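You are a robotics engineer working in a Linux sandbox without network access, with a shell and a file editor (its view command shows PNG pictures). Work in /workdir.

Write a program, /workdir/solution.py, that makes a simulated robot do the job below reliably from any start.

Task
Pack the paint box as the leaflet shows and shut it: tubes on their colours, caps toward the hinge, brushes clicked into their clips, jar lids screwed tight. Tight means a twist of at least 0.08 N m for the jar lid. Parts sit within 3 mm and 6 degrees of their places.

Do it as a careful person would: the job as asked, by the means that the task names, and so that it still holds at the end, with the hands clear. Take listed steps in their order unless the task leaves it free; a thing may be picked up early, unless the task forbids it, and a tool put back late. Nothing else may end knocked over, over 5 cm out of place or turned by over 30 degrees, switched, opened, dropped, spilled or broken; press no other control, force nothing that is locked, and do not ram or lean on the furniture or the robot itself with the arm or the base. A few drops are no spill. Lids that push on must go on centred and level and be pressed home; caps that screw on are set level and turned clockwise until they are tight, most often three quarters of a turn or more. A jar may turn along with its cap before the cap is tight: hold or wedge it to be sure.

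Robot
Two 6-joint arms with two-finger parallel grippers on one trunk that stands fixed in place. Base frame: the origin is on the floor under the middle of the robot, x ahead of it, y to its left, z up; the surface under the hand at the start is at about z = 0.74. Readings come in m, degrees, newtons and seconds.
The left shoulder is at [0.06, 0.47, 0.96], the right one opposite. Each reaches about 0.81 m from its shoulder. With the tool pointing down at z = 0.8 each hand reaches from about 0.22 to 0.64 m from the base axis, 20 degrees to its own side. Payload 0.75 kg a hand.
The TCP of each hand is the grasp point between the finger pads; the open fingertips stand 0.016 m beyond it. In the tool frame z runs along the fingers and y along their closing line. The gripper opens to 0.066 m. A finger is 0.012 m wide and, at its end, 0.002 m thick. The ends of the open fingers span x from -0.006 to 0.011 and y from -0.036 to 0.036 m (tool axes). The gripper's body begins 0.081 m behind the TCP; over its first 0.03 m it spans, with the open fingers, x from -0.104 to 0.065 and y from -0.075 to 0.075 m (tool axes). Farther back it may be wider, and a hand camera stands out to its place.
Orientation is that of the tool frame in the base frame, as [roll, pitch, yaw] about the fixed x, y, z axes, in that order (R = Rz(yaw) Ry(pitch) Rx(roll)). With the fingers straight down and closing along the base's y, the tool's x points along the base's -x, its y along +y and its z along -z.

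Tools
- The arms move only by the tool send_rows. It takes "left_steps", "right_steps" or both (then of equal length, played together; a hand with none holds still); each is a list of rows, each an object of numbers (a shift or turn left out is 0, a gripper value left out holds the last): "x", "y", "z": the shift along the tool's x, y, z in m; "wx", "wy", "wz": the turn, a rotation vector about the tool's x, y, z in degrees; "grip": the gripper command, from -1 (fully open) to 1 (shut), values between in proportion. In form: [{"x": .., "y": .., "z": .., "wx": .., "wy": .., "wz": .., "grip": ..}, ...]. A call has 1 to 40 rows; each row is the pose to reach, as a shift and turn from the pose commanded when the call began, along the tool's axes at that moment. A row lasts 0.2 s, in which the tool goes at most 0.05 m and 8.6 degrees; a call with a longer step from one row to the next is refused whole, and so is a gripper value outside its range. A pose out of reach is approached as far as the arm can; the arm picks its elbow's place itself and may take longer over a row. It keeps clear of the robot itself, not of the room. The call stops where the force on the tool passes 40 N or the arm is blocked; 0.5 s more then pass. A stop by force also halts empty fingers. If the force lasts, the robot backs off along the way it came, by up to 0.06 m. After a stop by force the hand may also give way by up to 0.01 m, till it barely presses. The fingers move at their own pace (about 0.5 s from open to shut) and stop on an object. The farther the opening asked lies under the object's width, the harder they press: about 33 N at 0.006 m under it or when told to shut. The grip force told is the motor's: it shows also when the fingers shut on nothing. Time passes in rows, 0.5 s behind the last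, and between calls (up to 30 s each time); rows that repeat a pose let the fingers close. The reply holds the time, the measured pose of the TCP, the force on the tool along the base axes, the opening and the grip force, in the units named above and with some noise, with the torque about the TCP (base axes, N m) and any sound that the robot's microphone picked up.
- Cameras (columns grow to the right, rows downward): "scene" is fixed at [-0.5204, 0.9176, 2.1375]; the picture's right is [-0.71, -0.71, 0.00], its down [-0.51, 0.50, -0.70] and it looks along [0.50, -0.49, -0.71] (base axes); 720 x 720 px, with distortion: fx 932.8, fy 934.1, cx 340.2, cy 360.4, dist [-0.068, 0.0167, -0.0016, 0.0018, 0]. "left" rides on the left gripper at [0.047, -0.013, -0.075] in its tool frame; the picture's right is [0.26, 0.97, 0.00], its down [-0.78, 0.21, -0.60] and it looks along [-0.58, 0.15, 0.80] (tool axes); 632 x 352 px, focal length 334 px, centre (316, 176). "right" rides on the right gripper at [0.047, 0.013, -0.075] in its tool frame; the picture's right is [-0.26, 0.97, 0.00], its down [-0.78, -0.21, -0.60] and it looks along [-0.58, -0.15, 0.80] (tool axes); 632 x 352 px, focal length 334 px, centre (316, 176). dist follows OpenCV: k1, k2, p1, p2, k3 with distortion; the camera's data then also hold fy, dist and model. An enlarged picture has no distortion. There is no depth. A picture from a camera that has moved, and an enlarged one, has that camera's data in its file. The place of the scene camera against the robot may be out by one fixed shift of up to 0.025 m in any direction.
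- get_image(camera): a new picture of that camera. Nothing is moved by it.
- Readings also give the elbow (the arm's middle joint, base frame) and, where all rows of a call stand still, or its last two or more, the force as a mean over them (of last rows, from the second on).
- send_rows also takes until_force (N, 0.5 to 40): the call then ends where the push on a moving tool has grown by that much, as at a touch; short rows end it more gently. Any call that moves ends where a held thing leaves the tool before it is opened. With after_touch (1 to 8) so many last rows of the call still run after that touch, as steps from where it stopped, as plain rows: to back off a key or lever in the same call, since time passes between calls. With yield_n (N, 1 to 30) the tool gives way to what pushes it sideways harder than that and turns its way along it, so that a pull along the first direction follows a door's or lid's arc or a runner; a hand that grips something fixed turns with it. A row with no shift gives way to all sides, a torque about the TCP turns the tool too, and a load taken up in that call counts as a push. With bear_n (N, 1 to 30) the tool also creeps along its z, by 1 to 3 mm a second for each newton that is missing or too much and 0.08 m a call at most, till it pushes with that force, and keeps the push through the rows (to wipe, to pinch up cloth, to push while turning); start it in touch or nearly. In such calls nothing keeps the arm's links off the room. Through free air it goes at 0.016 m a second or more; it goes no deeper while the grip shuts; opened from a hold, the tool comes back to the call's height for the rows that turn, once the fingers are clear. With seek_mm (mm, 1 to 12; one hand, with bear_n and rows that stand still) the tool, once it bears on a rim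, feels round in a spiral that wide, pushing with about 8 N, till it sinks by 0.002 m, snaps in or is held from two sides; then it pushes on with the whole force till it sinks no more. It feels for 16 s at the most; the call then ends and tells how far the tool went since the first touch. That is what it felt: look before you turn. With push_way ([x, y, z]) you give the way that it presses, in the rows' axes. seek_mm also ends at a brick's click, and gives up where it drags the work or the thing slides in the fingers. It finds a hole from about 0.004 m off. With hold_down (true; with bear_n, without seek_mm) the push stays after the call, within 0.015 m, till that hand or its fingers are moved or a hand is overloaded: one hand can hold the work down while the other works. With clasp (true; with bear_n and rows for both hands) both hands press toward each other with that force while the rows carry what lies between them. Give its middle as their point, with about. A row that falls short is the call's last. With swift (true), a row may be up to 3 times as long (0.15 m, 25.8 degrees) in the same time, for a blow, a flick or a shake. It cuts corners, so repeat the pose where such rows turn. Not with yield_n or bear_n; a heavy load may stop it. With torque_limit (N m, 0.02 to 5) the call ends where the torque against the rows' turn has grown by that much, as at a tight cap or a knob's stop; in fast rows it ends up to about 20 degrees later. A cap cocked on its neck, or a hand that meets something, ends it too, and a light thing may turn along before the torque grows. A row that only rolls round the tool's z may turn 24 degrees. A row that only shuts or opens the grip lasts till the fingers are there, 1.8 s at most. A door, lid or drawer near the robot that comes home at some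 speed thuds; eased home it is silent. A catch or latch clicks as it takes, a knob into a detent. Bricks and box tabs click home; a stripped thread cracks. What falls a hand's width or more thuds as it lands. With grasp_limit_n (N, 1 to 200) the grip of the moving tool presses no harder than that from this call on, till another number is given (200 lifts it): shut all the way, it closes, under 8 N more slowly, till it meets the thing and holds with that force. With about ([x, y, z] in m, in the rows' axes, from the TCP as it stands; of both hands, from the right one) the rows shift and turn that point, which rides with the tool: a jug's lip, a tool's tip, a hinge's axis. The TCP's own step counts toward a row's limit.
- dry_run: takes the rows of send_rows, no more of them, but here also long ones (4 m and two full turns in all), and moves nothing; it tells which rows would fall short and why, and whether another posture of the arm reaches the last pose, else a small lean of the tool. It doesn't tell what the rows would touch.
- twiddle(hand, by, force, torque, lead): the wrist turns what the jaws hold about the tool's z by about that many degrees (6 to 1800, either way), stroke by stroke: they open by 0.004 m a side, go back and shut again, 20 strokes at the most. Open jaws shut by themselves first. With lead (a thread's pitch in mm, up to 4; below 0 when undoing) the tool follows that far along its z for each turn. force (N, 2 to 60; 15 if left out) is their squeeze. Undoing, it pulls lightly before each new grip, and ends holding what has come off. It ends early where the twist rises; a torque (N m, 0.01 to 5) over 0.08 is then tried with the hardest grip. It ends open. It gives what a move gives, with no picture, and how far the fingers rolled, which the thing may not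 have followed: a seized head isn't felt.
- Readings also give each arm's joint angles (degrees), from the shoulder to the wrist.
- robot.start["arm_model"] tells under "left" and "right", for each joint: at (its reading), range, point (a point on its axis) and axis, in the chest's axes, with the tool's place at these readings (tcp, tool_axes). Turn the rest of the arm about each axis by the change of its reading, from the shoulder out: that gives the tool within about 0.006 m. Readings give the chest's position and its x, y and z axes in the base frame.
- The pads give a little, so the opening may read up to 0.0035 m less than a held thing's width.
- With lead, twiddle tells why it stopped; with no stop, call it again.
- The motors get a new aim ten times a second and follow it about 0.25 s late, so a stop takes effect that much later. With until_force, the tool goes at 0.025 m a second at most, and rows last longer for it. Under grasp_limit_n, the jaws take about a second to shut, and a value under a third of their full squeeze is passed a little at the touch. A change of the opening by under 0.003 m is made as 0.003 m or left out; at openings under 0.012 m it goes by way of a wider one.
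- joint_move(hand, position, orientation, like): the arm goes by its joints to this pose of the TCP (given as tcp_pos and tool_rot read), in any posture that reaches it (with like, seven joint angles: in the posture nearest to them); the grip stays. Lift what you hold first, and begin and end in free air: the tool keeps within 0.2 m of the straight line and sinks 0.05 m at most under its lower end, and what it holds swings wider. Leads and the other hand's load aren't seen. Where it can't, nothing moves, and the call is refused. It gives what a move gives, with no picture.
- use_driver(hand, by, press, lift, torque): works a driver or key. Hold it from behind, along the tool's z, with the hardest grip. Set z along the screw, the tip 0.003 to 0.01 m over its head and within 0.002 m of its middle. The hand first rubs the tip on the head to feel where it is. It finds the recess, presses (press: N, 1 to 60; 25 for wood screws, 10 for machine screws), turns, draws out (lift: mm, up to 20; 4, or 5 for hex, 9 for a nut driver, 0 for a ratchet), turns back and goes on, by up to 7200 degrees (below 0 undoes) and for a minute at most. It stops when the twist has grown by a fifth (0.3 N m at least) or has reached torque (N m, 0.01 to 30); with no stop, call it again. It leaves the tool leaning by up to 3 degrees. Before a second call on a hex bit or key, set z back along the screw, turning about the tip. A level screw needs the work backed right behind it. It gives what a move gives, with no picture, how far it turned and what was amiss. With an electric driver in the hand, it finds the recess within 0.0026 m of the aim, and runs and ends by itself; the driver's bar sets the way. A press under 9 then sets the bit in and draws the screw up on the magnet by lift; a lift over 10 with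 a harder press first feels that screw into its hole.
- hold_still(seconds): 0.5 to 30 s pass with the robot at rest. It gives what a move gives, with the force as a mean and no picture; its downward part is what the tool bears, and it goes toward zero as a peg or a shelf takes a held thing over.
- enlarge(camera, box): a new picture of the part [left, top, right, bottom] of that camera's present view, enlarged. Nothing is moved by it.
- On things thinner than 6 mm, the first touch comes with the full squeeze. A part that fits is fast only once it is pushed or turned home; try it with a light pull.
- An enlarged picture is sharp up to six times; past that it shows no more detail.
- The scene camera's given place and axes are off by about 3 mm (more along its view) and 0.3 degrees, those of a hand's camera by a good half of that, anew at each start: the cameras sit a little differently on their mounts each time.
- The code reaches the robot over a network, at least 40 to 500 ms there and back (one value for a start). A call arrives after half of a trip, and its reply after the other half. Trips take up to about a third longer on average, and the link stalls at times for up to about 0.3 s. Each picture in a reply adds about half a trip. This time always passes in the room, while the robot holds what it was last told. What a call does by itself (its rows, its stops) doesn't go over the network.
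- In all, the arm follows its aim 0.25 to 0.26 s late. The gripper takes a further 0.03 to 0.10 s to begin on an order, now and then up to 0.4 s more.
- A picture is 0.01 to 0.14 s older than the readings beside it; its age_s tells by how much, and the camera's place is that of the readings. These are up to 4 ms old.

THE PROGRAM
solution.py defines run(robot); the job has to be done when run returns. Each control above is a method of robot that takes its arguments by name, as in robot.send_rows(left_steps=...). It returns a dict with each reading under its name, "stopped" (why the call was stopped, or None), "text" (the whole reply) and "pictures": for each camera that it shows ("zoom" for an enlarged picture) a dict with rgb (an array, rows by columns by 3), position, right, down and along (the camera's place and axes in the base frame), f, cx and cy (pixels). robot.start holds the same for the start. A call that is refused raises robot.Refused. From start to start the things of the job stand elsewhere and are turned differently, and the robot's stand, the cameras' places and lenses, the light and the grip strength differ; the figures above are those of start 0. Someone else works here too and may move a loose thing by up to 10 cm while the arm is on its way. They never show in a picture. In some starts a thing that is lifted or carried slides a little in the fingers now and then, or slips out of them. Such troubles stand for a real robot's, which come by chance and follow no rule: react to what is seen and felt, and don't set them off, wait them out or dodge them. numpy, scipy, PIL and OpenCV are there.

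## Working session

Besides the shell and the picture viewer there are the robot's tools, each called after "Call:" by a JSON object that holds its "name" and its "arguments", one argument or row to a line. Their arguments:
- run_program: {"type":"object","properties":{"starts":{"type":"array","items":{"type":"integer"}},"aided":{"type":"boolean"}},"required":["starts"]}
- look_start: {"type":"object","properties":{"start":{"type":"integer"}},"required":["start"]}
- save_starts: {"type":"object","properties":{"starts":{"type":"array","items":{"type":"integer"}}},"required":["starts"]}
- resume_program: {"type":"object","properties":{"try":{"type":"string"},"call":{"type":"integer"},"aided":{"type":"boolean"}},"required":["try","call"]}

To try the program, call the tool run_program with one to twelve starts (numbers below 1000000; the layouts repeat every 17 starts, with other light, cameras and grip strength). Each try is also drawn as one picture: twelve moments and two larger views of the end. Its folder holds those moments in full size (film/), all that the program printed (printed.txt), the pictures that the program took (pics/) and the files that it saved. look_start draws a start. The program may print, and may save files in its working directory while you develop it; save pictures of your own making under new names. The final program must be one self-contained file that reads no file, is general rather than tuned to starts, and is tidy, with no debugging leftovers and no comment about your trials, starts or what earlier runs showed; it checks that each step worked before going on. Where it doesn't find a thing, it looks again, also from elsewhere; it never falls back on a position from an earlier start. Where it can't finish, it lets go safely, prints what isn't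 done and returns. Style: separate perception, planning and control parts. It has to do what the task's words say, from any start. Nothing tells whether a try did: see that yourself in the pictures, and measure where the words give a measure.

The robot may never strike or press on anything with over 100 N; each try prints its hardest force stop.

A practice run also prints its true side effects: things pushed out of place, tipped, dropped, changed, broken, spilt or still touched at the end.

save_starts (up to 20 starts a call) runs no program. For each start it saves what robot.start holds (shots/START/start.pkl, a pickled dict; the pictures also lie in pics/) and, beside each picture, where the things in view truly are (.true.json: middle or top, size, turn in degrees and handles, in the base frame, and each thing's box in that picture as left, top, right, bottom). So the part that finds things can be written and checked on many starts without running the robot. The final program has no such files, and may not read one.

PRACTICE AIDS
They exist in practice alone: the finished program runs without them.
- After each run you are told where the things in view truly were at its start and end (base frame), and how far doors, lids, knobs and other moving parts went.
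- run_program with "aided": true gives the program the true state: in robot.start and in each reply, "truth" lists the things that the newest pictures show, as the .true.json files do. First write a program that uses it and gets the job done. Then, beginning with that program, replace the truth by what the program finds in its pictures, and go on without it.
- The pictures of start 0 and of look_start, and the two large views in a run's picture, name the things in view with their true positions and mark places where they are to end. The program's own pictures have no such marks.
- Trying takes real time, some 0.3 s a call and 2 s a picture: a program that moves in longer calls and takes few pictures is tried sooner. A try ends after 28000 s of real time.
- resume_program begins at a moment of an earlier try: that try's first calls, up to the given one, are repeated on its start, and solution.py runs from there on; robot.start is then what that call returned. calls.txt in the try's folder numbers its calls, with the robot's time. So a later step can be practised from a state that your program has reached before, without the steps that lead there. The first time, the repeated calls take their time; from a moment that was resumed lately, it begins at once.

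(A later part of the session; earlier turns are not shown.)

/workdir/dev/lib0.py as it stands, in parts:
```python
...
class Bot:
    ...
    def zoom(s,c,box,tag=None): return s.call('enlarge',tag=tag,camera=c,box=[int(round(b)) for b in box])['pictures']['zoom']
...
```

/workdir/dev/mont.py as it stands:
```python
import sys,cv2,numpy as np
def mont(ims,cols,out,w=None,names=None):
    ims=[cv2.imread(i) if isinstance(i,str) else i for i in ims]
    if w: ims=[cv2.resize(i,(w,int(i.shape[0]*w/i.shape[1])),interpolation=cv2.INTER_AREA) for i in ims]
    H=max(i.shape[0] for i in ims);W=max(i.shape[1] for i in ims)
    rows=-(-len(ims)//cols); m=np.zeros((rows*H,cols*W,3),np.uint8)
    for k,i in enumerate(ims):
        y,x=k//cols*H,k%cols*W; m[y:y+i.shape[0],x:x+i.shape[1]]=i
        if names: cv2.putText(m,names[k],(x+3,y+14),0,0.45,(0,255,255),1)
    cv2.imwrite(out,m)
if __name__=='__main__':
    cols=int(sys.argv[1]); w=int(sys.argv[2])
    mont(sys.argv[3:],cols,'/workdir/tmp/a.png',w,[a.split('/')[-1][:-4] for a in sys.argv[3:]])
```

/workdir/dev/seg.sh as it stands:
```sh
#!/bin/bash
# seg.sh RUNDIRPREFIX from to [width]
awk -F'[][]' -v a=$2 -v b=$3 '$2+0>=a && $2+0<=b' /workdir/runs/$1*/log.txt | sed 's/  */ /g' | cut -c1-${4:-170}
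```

```bash
cd /workdir && cat src/30_world.py | sed -n 301,560p
```

```text
            fit = fit_edges(view, shape, frame, spread_of((15, 15, 1, 0.4, 0.4, 5)), contents, (12, 12, 5))
            stands = not any(reach) and is_near(frame, fit.pose, 4, 1.3)
            if fit.support > (0.55 if stands else 0.7) and fit.count > 60:
                return levelled(fit.pose, TABLE)
        return None

    def find_box(self, side=None, guess=None):
        """Checks the box's place with the fixed camera, and tells whether it has been moved. Where an arm hides it,
        the hand of the given side looks instead; with a guess, that hand is taken to hold the box.

        While the box stays put, the fixed camera's pose is shifted till it has the box where the hands have it.
        """
        world = self.world
        frame = self.spot_box(world.box.pose if guess is None else guess)
        if frame is None:
            before, self.sighting = world.box.pose, None
            if side is None or not (self.see_box(self.hand_view(side)) if guess is None else self.follow_box(side, guess)):
                raise Trouble("the box is not to be seen")
            return not is_near(before, world.box.pose, 4, 1.3)
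        moved = not any(known is not None and is_near(known, frame, 4, 1.3) for known in (self.sighting, world.box.pose))
        if moved:
            self.calibration.put_box(frame, *((3, 0.7) if self.scene_shift.any() else (18, 1.5)))
            world.put_box(self.calibration.box)
            world.mark_clear(footprint_distance(OPEN_BOX, frame, CELLS) < 20)
            self.sighting = frame
        elif self.hands_saw_box:
            shift = world.box.pose[:3, 3] - frame[:3, 3]
            self.scene_shift, self.sighting = self.scene_shift + shift, shifted(frame, shift)
        self.hands_saw_box = False
        return moved

    def follow_box(self, side, guess):
        """Whether the hand that holds the box finds it in its own view, turned about the fingertips from the guess."""
        view, world = self.hand_view(side), self.world
        tips, fits = apply(view.tool, PAD), []
        for angle in range(-21, 22, 6):
            frame = level_pose(*tips, angle) @ pose(-tips) @ guess
            others = world.with_box_at(frame)
            fits.append(fit_edges(view, BOX, frame, spread_of((6, 6, 2, 1, 1, 4)), others.bodies(others.box), (8, 8, 3)))
        fit = max(fits, key=lambda fit: fit.support * (fit.count >= 50))
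        if fit.support < 0.66 or fit.count < 50:
            return False
        self.calibration.put_box(fit.pose, 3, 0.7)
        world.put_box(self.calibration.box)
        return True

    def see_cover(self, view):
        """Whether the view tells if the box's lid is open or down: when it is down, nothing but wood shows there."""
        world = self.world
        pixels = view.index(view.project(apply(world.box.pose, grid(range(-120, 121, 6), range(-90, 1, 6), (60,)))))
        shown = view.free[pixels] > 0
        if shown.mean() > 0.4:
            world.cover = COVER_OPEN * ((view.likeness()[COLOUR["wood"]][pixels][shown] > 0.5).mean() < 0.92)
        return shown.mean() > 0.4

    def see_box(self, view):
        """Whether the box is found in a hand's view; then view.box is its pose as this view has it."""
        world, calibration, joints = self.world, self.calibration, self.link.joints(view.side)
        spread, guess = calibration.box_spread(view.side, joints), calibration.box
        reach = 3 * np.sqrt(np.diag(spread))[[0, 1, 5]]
        if max(reach[:2]) > 12 or reach[2] > 5:
            others = [(part.shape, part.pose) for part in world.known() if part.in_box is None]
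            _, guess = match_colours(view, world.box, guess, reach, others)
            _, guess = match_colours(view, world.box, guess, (12.1, 12.1, 8.1), others, 1 / 3)
        fit = fit_edges(view, BOX, guess, 3 * spread + spread_of((1.5, 1.5, 0.5, 0.15, 0.15, 0.4)),
                        world.bodies(world.box), np.clip(reach, (2.5, 2.5, 1), (9, 9, 4)))
        if fit.support < 0.66 or fit.count < 50:
            return False
        if not calibration.learn(view.side, joints, fit):
            calibration.loosen_box(10, 3)
            if not calibration.learn(view.side, joints, fit):
                return False
        world.put_box(calibration.box)
        self.hands_saw_box = True
        tool = calibration.tool(view.side, joints)
        view.box = tool @ inverse(view.tool) @ fit.pose
        view.tool, view.camera = tool, tool @ calibration.mount[view.side]
        return True

    def rate(self, view, thing, guess, spread, slack):
        """How well edges and colours agree on the thing near the guess (0 if they don't), and its pose."""
        others = self.world.bodies(thing)
        fit = fit_edges(view, thing.shape, guess, spread, others, slack)
        score, share = colour_score(view, thing, fit.pose, others)
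        good = (fit.count >= 14 and share > 0.3 and fit.support > 0.6 and score > 0.25
                and all(gap(twin.pose, fit.pose)[0] > 20 for twin in self.world.twins_of(thing))
                and all(colour_score(view, other, fit.pose, others)[0] < score for other in self.world.cousins_of(thing)))
        return (fit.support + score + 0.25 * min(share - 0.8, 0)) * good, fit.pose

    def confirm(self, view, thing, guess, spread, slack, least=1.15):
        """The thing's pose near the guess, or None. It may lie the other way round, and a tube may have rolled."""
        rating, frame = self.rate(view, thing, guess, spread, slack)
        if thing.period == 360 and 0 < rating < 1.6:
            other_rating, other = self.rate(view, thing, frame @ HALF_TURN, spread, slack)
            if other_rating > rating + 0.15 * (thing.in_box is not None):
                rating, frame = other_rating, other
        if thing.kind == "tube" and norm(guess[:3, 3] - view.eye) < (260 if rating else 320):
            rating, frame = self.best_roll(view, thing, frame if rating else guess, spread, slack)
        return frame if rating > least else None

    def best_roll(self, view, tube, frame, spread, slack):
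        """Rates a tube on each of the sides that it can rest on, and picks one by its outline and its label."""
        fits = [self.rate(view, tube, rolled(levelled(frame), roll), spread, slack) for roll in RESTING_ROLLS]
        rating, tipped = self.rate(view, tube, levelled(frame) @ TIPPED, spread, slack)
        fits.append((max(rating - 0.12, 0), tipped))
        label = label_roll(view, max(fits, key=first_of)[1])
        likely, weight = (roll_of(frame), 0.1) if label is None else (np.clip(label, -30, 30), 0.3)
        return max(fits, key=lambda fit: fit[0] - weight * ((roll_of(fit[1]) - likely) / 30) ** 2 - 9 * (fit[0] == 0))

    def share_shown(self, view, thing, frame):
        return colour_score(view, thing, frame, self.world.bodies(thing))[1]

    def still_shows(self, view, thing):
        """Whether a thing's colours show at its known pose, though its edges may not."""
        score, share = colour_score(view, thing, thing.pose, self.world.bodies(thing))
        return score > 0.42 and share > 0.4

    def doubt_in(self, view, thing, frame):
        """How far off a pose found in this view may be; a thing that is partly hidden may be misread."""
        far = norm(frame[:3, 3] - view.eye)
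        hidden = max(0.0, 0.85 - self.share_shown(view, thing, frame))
        return (12.0 if view.side is None else 1.0 + far / 80) + hidden * (far > 220) * 90

    def see(self, view, thing):
        """Whether the thing is found at or near its known pose, which is then brought up to date."""
        guess, level = thing.pose, self.world.level_of(thing, thing.pose)
        turns = 8 if thing.period > 1 else 0.1
        if level is None:
            spread = spread_of((8, 8, 2, 3, 3, turns))
        else:
            rise = 1.5 if thing.kind == "lid" and thing.in_box is not None else 0.1
            roll = min(RESTING_ROLLS, key=lambda roll: abs(roll - roll_of(guess))) * (thing.kind == "tube")
            guess, spread = rolled(levelled(guess, level), roll), spread_of((8, 8, rise, 0.2, 0.2, turns))
        slack = (5, 5, 5 * (thing.period > 1))
        frame = self.confirm(view, thing, guess, spread, slack) if thing.doubt < 8 else None
        if frame is None:
            reach = 14 + 1.5 * min(thing.doubt, 30)
            _, guess = match_colours(view, thing, guess, (reach, reach, 16), self.world.bodies(thing))
            frame = self.confirm(view, thing, guess, spread, slack)
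        if frame is not None:
            self.world.put(thing, frame, self.doubt_in(view, thing, frame))
        return frame is not None

    def seek(self, view, thing):
        """Whether the thing is found anywhere on the table in this view."""
        world = self.world
        covered = OPEN_BOX if thing.kind == "brush" else BOX
        cells = world.on_table(CELLS, 30) & (footprint_distance(covered, world.box.pose, CELLS) > 0)
        rivals = [other for other in world.known(thing) if "brush" not in (other.kind, thing.kind)]
        for other in rivals:
            cells &= footprint_distance(other.shape, other.pose, CELLS) > 0
        if view.side is not None:
            cells &= norm(at_level(CELLS, TABLE) - view.eye) < 620
        spread = spread_of((8, 8, 0.5, 0.3, 0.3, 8 if thing.period > 1 else 0.1))
        level = TABLE + thing.height + REST_HEIGHT * (thing.kind == "brush")
        likely = [guess for score, guess in search(view, thing, cells, level, world.bodies(thing)) if score > 0.33]
        for guess in world.places_beside(thing, level) + likely:
            guess = pose(view.on_level(view.project(guess[None, :3, 3]), world.level_of(thing, guess) or level)[0],
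                         guess[:3, :3])
            frame = self.confirm(view, thing, guess, spread, (4, 4, 5 * (thing.period > 1)), 1.3)
            if frame is None or footprint_distance(covered, world.box.pose, frame[:2, 3]) < 0:
                continue
            if all(footprint_distance(other.shape, other.pose, frame[:2, 3]) > 4 for other in rivals):
                world.put(thing, frame, self.doubt_in(view, thing, frame))
                return True
        return False

    def seek_in_box(self, view, thing, least):
        """Whether the thing is found, with at least that rating, in its seat or astray in or on the box."""
        world, spread = self.world, spread_of((8, 8, 6, 10, 10, 8 if thing.period > 1 else 0.1))
        slack, others = (4, 4, 5 * (thing.period > 1)), self.world.bodies(thing)
        guesses = [(1.0, world.box.pose @ thing.seat)]
        cells = footprint_distance(BOX_HULL, world.box.pose, CELLS) < 10
        for rise in (12, 30):
            guesses += search(view, thing, cells, TABLE + rise + thing.height, others, 3, "floor")
        ratings = [self.rate(view, thing, guess, spread, slack) for score, guess in guesses if score > 0.33]
        rating, frame = max(ratings, key=first_of)
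        if rating < least:
            return False
        world.put(thing, frame, 12)
        return True

    def see_bare_table(self, view):
        """Notes where the table is bare; gives the cells that the view shows and those of them that are bare."""
        points, box = at_level(CELLS, TABLE), self.world.box.pose
        rows, columns = view.index(view.project(points))
        shown = (view.free[rows, columns] > 0) & (norm(points - view.eye) < (750 if view.side else math.inf))
        hiding = [(BOX_HULL, box), (COVER_HULL, box @ cover_at(self.world.cover))]
        shown[shown] = cast_into(view.eye, unit(points[shown] - view.eye), hiding)[3] < 0
        bare = shown & (view.likeness()[COLOUR["table"], rows, columns] > 0.4)
        self.world.note_table(shown, bare)
        return shown, bare

    def take_stock(self, view):
        """Looks for everything in a view from high up. Small patches amid bare table stay worth another look."""
        world = self.world
        if view.side is not None:
            self.see_box(view)
        shown, bare = self.see_bare_table(view)
        for thing in world.parts:
            if thing.pose is None:
                self.seek(view, thing)
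            elif thing.in_box is None and thing.doubt > 12 and self.doubt_in(view, thing, thing.pose) < thing.doubt:
                if not self.see(view, thing):
                    world.put(thing, None)
                    self.seek(view, thing)
        if world.rest.pose is None:
            world.put_rest()
        inner = ndimage.binary_erosion(shown, iterations=4)
        world.unseen[inner] *= np.where(ndimage.binary_closing(bare, iterations=10), 0.6, 0.04)[inner]
        world.unseen[ndimage.binary_erosion(bare, iterations=2)] = 0

    def finds_seated(self, view, part):
        """Whether a part is seen where it belongs; if not, its known pose stays as it was."""
        before = copy.copy(part)
        if part.in_box is not None and self.share_shown(view, part, part.pose) > 0.5 and self.see(view, part) and in_seat(part):
            return True
        part.pose, part.in_box, part.doubt = before.pose, before.in_box, before.doubt
        return False

    def is_down(self, view, lid):
        """Whether a lid is seen at the lower end of its jar's thread."""
        guess = view.box @ shifted(lid.seat, -Z * THREAD_LENGTH / 2)
        fit = fit_edges(view, lid.shape, guess, spread_of((0.4, 0.4, 4, 0.2, 0.2, 0.1)), self.world.bodies(lid))
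        return fit.support > 0.6 and apply(inverse(view.box), fit.pose[:3, 3])[2] < LID_TIGHT + 1.5

    def see_held(self, view, thing, held):
        """The pose of a held thing in the tool frame, None if it doesn't show. It may have slid, sunk or turned."""
        others = self.world.bodies(thing)
        axes, slack = held[:3, :3].T, np.abs(held[:3, :3].T @ (7, 0, 0)) * (1, 1, 0)
        if thing.period == 1:
            slack = (4, 4, 0)
        deep = 0.4 if thing.kind == "brush" else 1.5
        cases = [(0, (1.5, 0.5, 0.4, 0.2, 0.2, 0.7), None, 0), (0, (5, 0.5, deep, 0.2, 0.6, 0.7), slack, 0.015)]
        cases += [(sunk, (5, 0.7, 2, 0.5, 5, 2), slack, 0.1) for sunk in ((0, 6, 11) if thing.kind in POCKETED else (0,))]
        fits = [fit_edges(view, thing.shape, view.tool @ shifted(held, Z * sunk), spread_of(sigmas, axes), others, shifts)
                for sunk, sigmas, shifts, _ in cases]
        fit = fits[np.argmax([fit.support - handicap for fit, (*_, handicap) in zip(fits, cases)])]
        return inverse(view.tool) @ fit.pose if fit.support > 0.55 and fit.count >= 12 else None


def camera_of(picture):
    axes = Rotation.from_matrix(np.c_[picture["right"], picture["down"], picture["along"]]).as_matrix()
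    return pose(1000 * np.array(picture["position"]), axes)
```

```bash
cd /workdir && cat src/25_things.py; dev/seg.sh 042_start41 0 7 220;  cat dev/replay.py | head -40
```

```text
@dataclass(eq=False)
class Thing:
    """Something on the table. Its pose is None till it is found; doubt is how far off that pose may be."""
    kind: str
    colour: str
    shape: Shape
    height: float
    period: float
    steps: tuple
    pose: np.ndarray = None
    doubt: float = math.inf
    last: np.ndarray = None
    seat: np.ndarray = None
    in_box: np.ndarray = None
    tries: int = 0
    packed: bool = False
    strokes: int = 0
    tight: bool = False

    def __str__(self):
        return f"{self.colour} {self.kind}" if self.kind in ("tube", "brush") else self.kind


def new_thing(kind, colour=None):
    """A thing with the height of its middle over what it lies on, its symmetry and its search steps."""
    if kind == "tube":
        return Thing(kind, colour, tube_shape(colour), 9.3, 360, (3.5, 5, 10))
    if kind == "brush":
        return Thing(kind, colour, brush_shape(colour), BRUSH_RADIUS[colour], 360, (7, 2.5, 3))
    return Thing(kind, *{"jar": ("amber", JAR, 18, 90, (4, 4, 15)), "tin": ("metal", TIN, 19, 180, (4, 4, 15)),
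                         "lid": ("black", LID, 5, 1, (3, 3, 1)), "rest": ("white", REST, 0, 180, (5, 5, 6)),
                         "box": ("wood", OPEN_BOX, 0, 360, (12, 12, 8))}[kind])


SCATTER = (np.arange(1, 601)[:, None] * np.array([0.8191725, 0.6710436, 0.5497005])) % 1


def colour_scores(view, thing, frame, shifts, others):
    """How well the picture's colours fit the thing at each shift, and what share of it shows there."""
    shape, own = thing.shape, COLOUR[thing.colour]
    low, high = shape.corners.min(0), shape.corners.max(0)
    rim = np.array([1, 1, 0]) * max(6.0, 0.25 * shape.half[:2].min())
    aims = apply(frame, low - rim + SCATTER[:600 if shape.radius > 80 else 300] * (high - low + 2 * rim))
    rays = unit(aims - view.eye)
    depth, colour, _, body = cast_into(view.eye, rays, [(shape, frame)])
    points = np.where(body[:, None] == 0, view.eye + rays * depth[:, None], aims)
    whole = ((body == 0) & (colour != COLOUR["print"])).sum()
    far, behind, _, _ = cast_into(view.eye, rays, others)
    keep = (colour != COLOUR["print"]) & (far > norm(points - view.eye) - 4)
    points, colour, behind, inside = points[keep], colour[keep], behind[keep], body[keep] == 0
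    rows, columns = view.index(view.project(points.astype(np.float32) + shifts[:, None]))
    free = view.free[rows, columns]
    odds = view.likeness()[np.where(inside, colour, own), rows, columns] * free

    def mean(values, weights, doubt):
        return values @ weights / (free @ weights + doubt * weights.sum() + 1e-6)
    within = mean(odds, inside / np.sqrt(np.bincount(colour, minlength=len(COLOURS))[colour] + 4.0), 0.06)
    within *= np.clip(mean(odds, 1.0 * (inside & (colour == own)), 0.02) / 0.55, 0, 1)
    spill = mean(odds + 0.1 * free, 1.0 * (~inside & (behind != own)), 0)
    bare = 1 - mean(free - view.likeness()[COLOUR["table"], rows, columns] * free,
                    1.0 * (~inside & (behind == COLOUR["table"])), 0.1)
    return within * (1.08 - 0.8 * spill) * np.clip(0.3 + 1.4 * bare, 0, 1), free @ (1.0 * inside) / max(whole, 1)


def colour_score(view, thing, frame, others):
    (score,), (share,) = colour_scores(view, thing, frame, np.zeros((1, 3)), others)
    return score, share


def match_colours(view, thing, frame, reach, others=(), finer=1.0):
    """The best pose within reach (x, y, turn) of the frame by colours alone, with its score."""
    best = (0.0, frame)
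    axes = [np.arange(-(far // step), far // step + 1) * step for far, step in zip(reach, np.array(thing.steps) * finer)]
    for yaw in axes[2][np.abs(axes[2]) <= thing.period / 2]:
        turned = frame @ level_pose(0, 0, 0, yaw)
        shifts = (grid(*axes[:2]) @ turned[:3, :2].T).astype(np.float32)
        scores, shares = colour_scores(view, thing, turned, shifts, list(others))
        scores = scores * np.clip(0.3 + 1.2 * shares, 0, 1)
        if scores.max() > best[0]:
            best = (float(scores.max()), shifted(turned, shifts[scores.argmax()]))
    return best


def label_roll(view, frame):
    """How far a tube has rolled, by the side on which its label differs from the bare ring next to it;
    None if the label doesn't show."""
    frame, angles = levelled(frame), np.arange(-64, 65, 4.0)
    normals = np.sin(np.radians(angles))[:, None, None] * X + np.cos(np.radians(angles))[:, None, None] * Z
    points = apply(frame, 9.5 * normals + np.outer(np.r_[1.5, 2.5, 3.5, 9:26], Y))
    facing = ((normals @ frame[:3, :3].T) * unit(view.eye - points)).sum(2) > 0.25
    shown = (view.shows(points) & facing).all(1)
    tints = tint_of(cv2.remap(view.rgb, view.project(points).astype(np.float32), None, cv2.INTER_LINEAR))
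    marked = norm(tints[:, 3:] - tints[:, :3].mean(1, keepdims=True)).mean(1) * shown
    worth = ndimage.uniform_filter1d(marked, 9, mode="constant")
    if worth.max() < 0.12 or shown[np.abs(angles) <= 36].mean() < 0.85:
        return None
    return float(np.average(angles, weights=marked ** 2 * (np.abs(angles - angles[worth.argmax()]) <= 24)))


CELL = 4.0
CELLS = grid(np.arange(196, 840, CELL), np.arange(-720, 720, CELL)).reshape(161, 360, 2)


def at_level(places, height):
    return np.concatenate([places, np.full(places.shape[:-1] + (1,), height)], axis=-1)


def seeds_for(view, thing, cells, level, count, amid):
    """Up to so many places among the given cells that show the thing's colour best, amid another colour."""
    rows, columns = view.index(view.project(at_level(CELLS, level + thing.shape.half[2] * 0.7)))
    free = view.free[rows, columns].astype(np.float32)
    odds, ground = view.likeness()[[COLOUR[thing.colour], COLOUR[amid]]][:, rows, columns] * free
    blur = (4 if thing.kind == "brush" else 8) / CELL
    worth = ndimage.gaussian_filter(odds * cells, blur, mode="constant")
    worth -= 0.8 * ndimage.gaussian_filter(odds, 4 * blur, mode="nearest")
    worth *= np.clip(3 * ndimage.gaussian_filter(ground, 7) / (ndimage.gaussian_filter(free, 7) + 0.01), 0, 1)
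    seeds = []
    while len(seeds) < count and worth.max() > 0.12:
        seeds.append(CELLS[np.unravel_index(worth.argmax(), worth.shape)])
        worth[norm(CELLS - seeds[-1]) < min(60, thing.shape.radius * 1.2)] = 0
    return seeds


def search(view, thing, cells, level, others=(), count=4, amid="table"):
    """Likely poses of the thing with its middle at that level, the best first, with their scores."""
    found = []
    reach = np.maximum(thing.shape.half[:2] * 0.85, thing.steps[:2])
    for seed in seeds_for(view, thing, cells, level, count, amid):
        score, frame = match_colours(view, thing, level_pose(*seed, level, 0), (*reach, 180), others)
        if score > 0.12:
            found.append(match_colours(view, thing, frame, 1.01 * np.array(thing.steps), others, 1 / 3))
    return sorted(found, key=lambda entry: -entry[0])


def footprint_distance(shape, frame, places):
    """How far places (x, y) lie outside the rectangle under a shape; negative inside."""
    corners = shape.corners @ (turn(-Z * yaw_of(frame)) @ frame[:3, :3]).T
    low, high = corners.min(0)[:2], corners.max(0)[:2]
    local = (places - frame[:2, 3]) @ turn(Z * yaw_of(frame))[:2, :2]
    beyond = np.maximum(low - local, local - high)
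    return norm(np.maximum(beyond, 0)) + np.minimum(beyond.max(-1), 0)
[5] boxfit None 0.66 524 [ 17.3 1.7 0. 0.2 0. -11.5] err [-16.8 -8. 0. 2.5]
[5] PRINT Trying anew: the box is not to be seen.
[5] recover Traceback (most recent call last): File "solution.py", line 2941, in g r=f(s,*a,**k) File "solution.py", line 2321, in get_ready self.eyes.find_box() ~~~~~~~~~~~~~~~~~~^^ File "solution.py", line 2941, in g r
exec(open('/workdir/dev/base.py').read())
use('10','20','25','30','40','45','50','60')
class FakeLink(Link):
    def __init__(s): pass
    def picture(s,c): return s.pic
    def enlarged(s,c,b): return s.pic
class Run:
    def __init__(s,name):
        s.dir=glob.glob(f'/workdir/runs/{name}')[0]; s.snaps=pickle.load(open(s.dir+'/snaps.pkl','rb'))
        files=sorted(f for f in glob.glob(s.dir+'/pics/*.png') if not os.path.basename(f).startswith('000'))
        files.sort(key=lambda f:int(os.path.basename(f).split('_')[0]))
        pos=[json.load(open(f[:-4]+'.json'))['position'] for f in files]; k=0
        for sn in s.snaps:
            j=k
            while j<len(files) and norm(np.array(pos[j])-sn['pos'])>2e-4: j+=1
            sn['file']=files[j] if j<len(files) else None
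            if j<len(files): k=j+1
    def index(s,n): return [i for i,x in enumerate(s.snaps) if x['n']==n][0]
    def state(s,i,final_cal=False,blank=False):
        sn=s.snaps[i]; link=FakeLink(); link.readings=sn['readings']; link.pic=raw(sn['file']); w=World()
        link.start={'pictures':{'scene':raw((glob.glob(s.dir+'/pics/000_scene.png')+['/workdir/start0/pics/000_scene.png'])[0])}}
        c=w.calibration; c.state,c.spread,c.mount=copy.deepcopy((s.snaps[-1] if final_cal else sn)['cal'])
        for t,(p,d,ib,pk,seat,*_) in zip([w.box,w.rest]+w.parts,sn['things']):
            if not blank or t is w.box: t.pose,t.doubt,t.in_box,t.packed=p,d,ib,pk
        if final_cal: w.put_box(c.box)
        w.cover=sn['cover']; w.edge=sn.get('edge',215); w.mark_clear(np.unpackbits(sn['clear'])[:w.clear.size].reshape(w.clear.shape)>0)
        e=Eyes(link,w); e.scene_shift=np.zeros(3) if sn.get('shift') is None else sn['shift']; return sn,w,e
    def view(s,i,**k):
        sn,w,e=s.state(i,**k)
        return sn,w,e,(e.hand_view(sn['cam']) if sn['cam']!='scene' else e.scene_view((470,0),430))
def tname(t): return {'tube':t.colour+' paint tube','brush':t.colour+' paint brush','jar':'wax jar','tin':'tack tin','lid':'jar lid','box':'paint box','rest':'-'}[t.kind]
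def tru(truth,t,frame=None):
    ts=[tpose(x) for x in truth if x['name']==tname(t)]
    if not ts: return None
    return ts[0] if frame is None else min(ts,key=lambda T:norm(T[:3,3]-frame[:3,3]))
def terr(truth,t,frame):
    T=None if frame is None else tru(truth,t,frame)
    return None if T is None else np.r_[frame[:3,3]-T[:3,3],wrap(yaw_of(frame)-yaw_of(T),t.period)]
def crop(v,im,k,T,r):
    u=(v.project(T[:3,3])+.5)*k; r=int(r*v.focal/norm(T[:3,3]-v.eye)*k); x,y=int(u[0]),int(u[1])
```

```bash
cd /workdir && cat src/20_vision.py | sed -n 1,290p
```

```text
# ======================================================================================
# Perception: pictures, and fitting shapes to them
# ======================================================================================

PALETTE = np.array(list(COLOURS.values()), float)
COLOUR = {name: index for index, name in enumerate(COLOURS)}
MOUNT = {side: pose((47.1, -12.4 * s, -75.2), turn(Z * (90 - 14.84 * s)) @ turn(X * -36.62))
         for side, s in zip(SIDES, (1, -1))}


def tint_of(rgb):
    """Two numbers for the hue and strength of a colour, and one for its brightness."""
    return np.log(rgb + 14.0) @ np.array([[0.707, 0.408, 0.333], [-0.707, 0.408, 0.333], [0, -0.816, 0.333]], rgb.dtype)


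def cast_into(eye, rays, bodies):
    """Depth, colour, normal and body (-1: the table) that each ray meets first; bodies are (shape, pose)."""
    depth = np.minimum((TABLE - eye[2]) / np.minimum(rays[:, 2], -1e-6), 1e5)
    colour, body, normal = np.full(len(rays), COLOUR["table"]), np.full(len(rays), -1), np.tile(Z, (len(rays), 1))
    for index, (shape, frame) in enumerate(bodies):
        near = np.flatnonzero(norm(np.cross(rays, frame[:3, 3] - eye)) < shape.radius)
        if len(near):
            far, paint, facing = shape.cast(apply(inverse(frame), eye), rays[near] @ frame[:3, :3])
            hit = far < depth[near]
            depth[near[hit]], colour[near[hit]], body[near[hit]] = far[hit], paint[hit], index
            normal[near[hit]] = facing[hit] @ frame[:3, :3].T
    return depth, colour, normal, body


def shaded(colour, normal):
    return PALETTE[colour] * (0.66 + 0.34 * np.clip(normal[:, 2:], 0, 1))


class View:
    """A picture with its camera's pose and a mask of the pixels that the robot doesn't hide."""

    def __init__(self, picture, camera):
        self.rgb = np.asarray(picture["rgb"], np.float32)
        self.camera, self.focal = camera, float(picture["f"])
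        self.centre = np.array([picture["cx"], picture["cy"]], float) - 0.5
        self.size = np.array(self.rgb.shape[1::-1])
        self.free = np.zeros(self.rgb.shape[:2], np.uint8)
        self.free[3:-3, 3:-3] = 1
        self.gain, self.odds = np.ones(3, np.float32), None
        self.side = self.tool = self.box = None

    @property
    def eye(self):
        return self.camera[:3, 3]

    def project(self, points):
        local = (points - self.eye) @ self.camera[:3, :3]
        return local[..., :2] / np.maximum(local[..., 2:], 3.0) * self.focal + self.centre

    def rays(self, pixels):
        return unit(np.c_[(pixels - self.centre) / self.focal, np.ones(len(pixels))] @ self.camera[:3, :3].T)

    def on_level(self, pixels, height):
        rays = self.rays(pixels)
        return self.eye + rays * ((height - self.eye[2]) / np.minimum(rays[:, 2:], -1e-3))

    def index(self, pixels):
        """Row and column of each pixel; those outside land on the masked border."""
        whole = np.clip(pixels + 0.5, 0, self.size - 1).astype(np.intp)
        return whole[..., 1], whole[..., 0]

    def shows(self, points):
        return self.free[self.index(self.project(points))] > 0

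    def hide_fingers(self, tool, opening):
        for points, s in itertools.product((FINGER_LINES.reshape(-1, 3), FINGER_ROOT), (1, -1)):
            if points is not FINGER_ROOT:
                points = np.r_[points, [(19, 5, -36), (-21, 24, -40)]]
            pixels = self.project(apply(tool, (points + Y * opening / 2) * (1, s, 1)))
            outline = cv2.convexHull(pixels.astype(np.int32))
            cv2.fillConvexPoly(self.free, outline, 0)
            cv2.polylines(self.free, [outline], True, 0, 7)

    def hide_balls(self, balls):
        depth = (balls[:, :3] - self.eye) @ self.camera[:3, 2]
        for pixel, radius, far in zip(self.project(balls[:, :3]), balls[:, 3], depth):
            if far > 60:
                cv2.circle(self.free, tuple(map(int, pixel)), int((radius + 12) * self.focal / far), 0, -1)

    def balance(self, world):
        """Takes out exposure and colour cast by the table and the wood in view."""
        pixels = grid(*(np.linspace(8, size - 8, 26) for size in self.size))
        pixels = pixels[self.free[self.index(pixels)] > 0]
        rays = self.rays(pixels)
        depth, colour, normal, _ = cast_into(self.eye, rays, world.bodies())
        known = world.on_table(self.eye + rays * depth[:, None]) & (colour <= COLOUR["floor"])
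        if known.sum() >= 12:
            ratios = np.log(shaded(colour, normal) / (self.rgb[self.index(pixels)] + 1))[known]
            brightness = ratios.mean(1, keepdims=True)
            cast = np.clip(np.median(ratios - brightness, axis=0), -0.25, 0.25)
            self.gain = np.exp(np.median(brightness) + cast).astype(np.float32)

    def likeness(self):
        """For each pixel and colour of the palette, how well they agree (0 to 1)."""
        if self.odds is None:
            tints = tint_of(cv2.GaussianBlur(self.rgb, (0, 0), 0.8) * self.gain)
            misfit = np.empty((len(PALETTE),) + self.free.shape, np.float32)
            for index, tint in enumerate(tint_of(PALETTE)):
                strength = norm(tint[:2])
                hue = unit(tint[:2] + 1e-6)
                axes = np.array([[*hue, 0], [-hue[1], hue[0], 0], [0, 0, 1]])
                spread = (0.08 + 0.17 * strength, 0.07 + 0.08 * strength, 0.45)
                misfit[index] = (((tints - tint.astype(np.float32)) @ (axes.T / spread).astype(np.float32)) ** 2).sum(2)
            self.odds = np.exp(-0.25 * (misfit - np.minimum(misfit.min(0), 8)))
        return self.odds


@dataclass
class Outline:
    """Points on the edges of a shape that should show, in its own frame, and what to expect across them.
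    The edges of a paper label aren't sure to show, as the metal round it may shine as brightly."""
    points: np.ndarray
    across: np.ndarray
    contrast: np.ndarray
    sure: np.ndarray


def outline_of(view, shape, frame, others):
    start, end, first, second = shape.edges.transpose(1, 0, 2)
    sight = apply(inverse(frame), view.eye) - start
    front, back = (sight * first).sum(1) > 0, (sight * second).sum(1) > 0
    useful = (front != back) | (front & ((first * second).sum(1) < 0.5))
    start, end = start[useful], end[useful]
    marks = np.r_[0, np.cumsum(norm(end - start))]
    spacing = max(4 * norm(frame[:3, 3] - view.eye) / view.focal, marks[-1] / 5000)
    along = np.arange(spacing / 2, marks[-1], spacing)
    edge = np.searchsorted(marks, along) - 1
    tangent = unit(end - start)[edge]
    points = start[edge] + tangent * (along - marks[edge])[:, None]
    shown = np.flatnonzero(view.shows(apply(frame, points)))
    shown = shown[::len(shown) // 1500 + 1]
    points, tangent = points[shown], tangent[shown]

    bodies = [(shape, frame)] + others
    sight = apply(frame, points) - view.eye
    pixels = view.project(apply(frame, points))
    run = view.project(apply(frame, points + 0.1 * tangent)) - pixels
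    across = unit(run[:, ::-1] * (-1, 1))
    seen = cast_into(view.eye, unit(sight), bodies)[0] > norm(sight) - 1.0
    points, pixels, across = points[seen], pixels[seen], across[seen]
    sides = [cast_into(view.eye, view.rays(pixels + s * 1.2 * across), bodies) for s in (-1, 1)]
    before, after = (shaded(colour, normal) for _, colour, normal, _ in sides)
    contrast, grey = after - before, unit(after + before)
    telling = contrast - 0.65 * grey * (contrast * grey).sum(1, keepdims=True)
    good = ((norm(contrast) > 48) | (norm(telling) > 30)) & ((sides[0][3] == 0) | (sides[1][3] == 0))
    good &= (sides[0][1] != sides[1][1]) | (sides[0][1] == COLOUR["wood"])
    for _, colour, _, _ in sides:
        good &= ~np.isin(colour, (COLOUR["print"], COLOUR["brass"], COLOUR["brown"]))
    hue = (tint_of(after) - tint_of(before))[:, :2]
    hue = unit(hue) * (norm(hue) > 0.2)[:, None]
    sure = (sides[0][1] != COLOUR["paper"]) & (sides[1][1] != COLOUR["paper"])
    return Outline(points[good], across[good], np.c_[unit(telling), hue][good], sure[good])


def edge_profiles(view, pixels, across, contrast, reach):
    """The strength of the expected edge at each half pixel across it, by its contrast in colour or, where a
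    shadow upsets that, in hue alone. The robot's pixels count as none."""
    offsets = np.arange(-reach - 1.5, reach + 1.6, 0.5)
    line = pixels[:, None] + across[:, None] * offsets[:, None]
    side = (across[:, ::-1] * (-1, 1))[:, None]
    colours = sum(cv2.remap(view.rgb, (line + s * side).astype(np.float32), None, cv2.INTER_LINEAR,
                            borderMode=cv2.BORDER_REPLICATE) for s in (-1.2, 0, 1.2)) * view.gain / 3
    colours = np.concatenate([colours, 55 * tint_of(colours)[..., :2]], axis=2)
    slope = 2 * ndimage.gaussian_filter1d(colours, 1.6, axis=1, order=1, mode="nearest")
    matches = []
    for part, least in ((slice(0, 3), 0.45), (slice(3, 5), 0.8)):
        matching = (slope[..., part] * contrast[:, None, part]).sum(2)
        matches.append(matching * np.clip(matching / (norm(slope[..., part]) + 1e-6) / least, 0, 1))
    return offsets, np.maximum(*matches) * view.free[view.index(line)]


def strongest(offsets, profiles, reach):
    """Where each profile has its best peak, near ones preferred, and how strong that is."""
    inner = profiles[:, 1:-1]
    peaks = (inner >= profiles[:, :-2]) & (inner > profiles[:, 2:])
    worth = np.sqrt(np.maximum(inner, 0)) * peaks * np.exp(-0.5 * (offsets[1:-1] / reach) ** 2)
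    rows, best = np.arange(len(profiles)), worth.argmax(1) + 1
    before, peak, after = (profiles[rows, best + step] for step in (-1, 0, 1))
    finer = 0.25 * (before - after) / np.minimum(before - 2 * peak + after, -1e-6)
    return offsets[best] + np.clip(finer, -0.3, 0.3), peak * (worth.max(1) > 0)


def edge_rates(view, frame, points, across):
    """How many pixels each edge point goes across its edge for a unit of each of the six motions."""
    local = apply(inverse(view.camera) @ frame, points)
    push = np.c_[across, -(across * local[:, :2]).sum(1) / local[:, 2]] * view.focal / local[:, 2:]
    push = push @ view.camera[:3, :3].T @ frame[:3, :3]
    return np.c_[push, np.radians(np.cross(points, push))]


def firm_rates(view, frame, outline):
    """The edge rates, but an edge that runs almost along x or y tells nothing of the place along that axis."""
    rates = edge_rates(view, frame, outline.points, outline.across)
    rates[:, :2] *= np.abs(rates[:, :2]) > 0.13 * norm(rates[:, :3])[:, None]
    return rates


@dataclass
class Fit:
    """A pose found in a picture, the share and number of edge points that support it, and its covariance."""
    pose: np.ndarray
    support: float = 0.0
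    count: int = 0
    spread: np.ndarray = None


def best_shift(view, frame, outline, slack):
    """The shift along x and y and the turn about z, within the slack, that best lines the edges up."""
    rates = firm_rates(view, frame, outline)[:, [0, 1, 5]]
    typical = np.percentile(np.abs(rates), 97, axis=0) + 1e-6
    tries = grid(*(np.linspace(-far, far, 2 * int(min(far * rate / 1.5, most)) + 1) * (far * rate >= 1.5)
                   for far, rate, most in zip(slack, typical, (12, 12, 5))))
    pick = slice(None, None, len(rates) // 300 + 1)
    moves = tries @ rates[pick].T
    reach = min(math.ceil(np.abs(moves).max()), 70)
    pixels = view.project(apply(frame, outline.points[pick]))
    offsets, profiles = edge_profiles(view, pixels, outline.across[pick], outline.contrast[pick], reach)
    worth = ndimage.gaussian_filter1d(ndimage.maximum_filter1d(np.tanh(profiles / 12), 3, axis=1), 2, axis=1)
    columns = np.clip(np.round((moves - offsets[0]) * 2).astype(int), 0, len(offsets) - 1)
    scores = worth[np.arange(len(worth)), columns].mean(1) - 0.02 * ((tries / (np.array(slack) + 1e-6)) ** 2).sum(1)
    x, y, yaw = tries[scores.argmax()]
    return frame @ level_pose(x, y, 0, yaw)


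def spread_of(sigmas, axes=np.eye(3)):
    """The covariance of shifts along and turns about the given axes."""
    both = np.kron(np.eye(2), axes)
    return both @ np.diag(np.square(sigmas)) @ both.T


def fit_edges(view, shape, guess, spread, others=(), slack=None):
    """Fits a shape's edges. The spread is the covariance of the guess, in the shape's own axes."""
    frame, others, prior = guess, list(others), np.linalg.inv(spread)
    outline = outline_of(view, shape, frame, others)
    if slack is not None and len(outline.points) >= 8:
        frame = best_shift(view, frame, outline, slack)
    for reach, afresh in ((7, slack is not None), (4, False), (3, True), (2, False)):
        if afresh:
            outline = outline_of(view, shape, frame, others)
        if len(outline.points) < 8:
            return Fit(guess)
        pixels = view.project(apply(frame, outline.points))
        offsets, strength = strongest(*edge_profiles(view, pixels, outline.across, outline.contrast, reach), reach)
        found = pixels + outline.across * offsets[:, None]
        trust = np.clip((strength - 2) / 6, 0, 1) * min(1.0, 150 / len(pixels)) / 1.5
        for _ in range(4):
            miss = ((found - view.project(apply(frame, outline.points))) * outline.across).sum(1)
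            rates = firm_rates(view, frame, outline)
            weighted = rates.T * trust / (1 + (miss / (0.35 * reach)) ** 2)
            weight = weighted @ rates
            frame = frame @ motion(np.linalg.solve(weight + prior, weighted @ miss - prior @ six_of(inverse(guess) @ frame)))
    agree = (np.abs(miss) < 1.6) & (strength > 3)
    return Fit(frame, agree.sum() / max((agree | outline.sure).sum(), 1), len(miss), np.linalg.inv(weight + prior))


def fit_mount(picture, side, opening):
    """The pose of a hand's camera in the tool frame, from the outlines of its fingers, and the share that agree."""
    view = View(picture, MOUNT[side])
    points, ways = [], []
    for s, ((start, end), span) in itertools.product((1, -1), zip(FINGER_LINES, ((0.06, 0.42), (0.05, 0.7), (0.25, 0.75)))):
        shares = np.linspace(*span, 20 if span[0] < 0.2 else 8)[:, None]
        points.append((start + shares * (end - start) + Y * opening / 2) * (1, s, 1))
        run = np.diff(view.project(points[-1][[0, -1]]), axis=0)[0]
        way = unit(run[::-1] * (-1, 1))
        inside = view.project(np.array([0, s * (opening / 2 + 7), -8]))
        ways.append(np.tile(way * np.sign(way @ (view.project(points[-1][0]) - inside)), (len(shares), 1)))
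    points, ways, frame = np.concatenate(points), np.concatenate(ways), np.eye(4)
    view.rgb = np.minimum(view.rgb, 130)
    for reach in (24, 16, 9, 5, 3):
        pixels = view.project(apply(frame, points))
        offsets, profiles = edge_profiles(view, pixels, ways, np.tile((0.577, 0.577, 0.577, 0, 0), (len(points), 1)), reach)
        behind = view.rgb[view.index(pixels[:, None] + ways[:, None] * (offsets[:, None] - 4))].mean(2)
        offsets, strength = strongest(offsets, profiles * (behind < 85), reach)
        found = pixels + ways * offsets[:, None]
        for _ in range(5):
            miss = ((found - view.project(apply(frame, points))) * ways).sum(1)
            rates = edge_rates(view, frame, points, ways)[:, :3]
            weighted = rates.T * (strength > 4) / (1 + (miss / (0.2 * reach)) ** 2)
            frame = shifted(frame, np.linalg.solve(weighted @ rates + 0.3 * np.eye(3), weighted @ miss - 0.3 * frame[:3, 3]))
    return inverse(frame) @ MOUNT[side], float(np.mean((np.abs(miss) < 0.8) & (strength > 4)))
```

```bash
cd /workdir && dev/seg.sh 042_start43 0 7 160 | head -3; ls runs/042_start41/pics runs/042_start43/pics | tr '\n' ' '; python3 - <<'EOF'
import glob
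exec(open('/workdir/dev/mont.py').read().split("if __name__")[0])
fs=[sorted(glob.glob(f'/workdir/runs/042_start{s}/pics/*zoom.png'))[0] for s in (41,43)]
mont(fs,2,'/workdir/tmp/a.png',700,['41','43'])
EOF
```

```text
[6] boxfit None 0.19 509 [-1.4 -3.7 -0. 0.1 0.1 4. ] err [-25. -22. -0. 41.]
[6] PRINT Trying anew: the box is not to be seen.
[6] recover Traceback (most recent call last): File "solution.py", line 2941, in g r=f(s,*a,**k) File "solution.py", line 2321, in get_ready self.eyes.find_box(
runs/042_start41/pics: 000_left.json 000_left.png 000_right.json 000_right.png 000_scene.json 000_scene.png 007_zoom.json 007_zoom.png 016_zoom.json 016_zoom.png 025_zoom.json 025_zoom.png  runs/042_start43/pics: 000_left.json 000_left.png 000_right.json 000_right.png 000_scene.json 000_scene.png 008_zoom.json 008_zoom.png 018_zoom.json 018_zoom.png 027_zoom.json 027_zoom.png 
```

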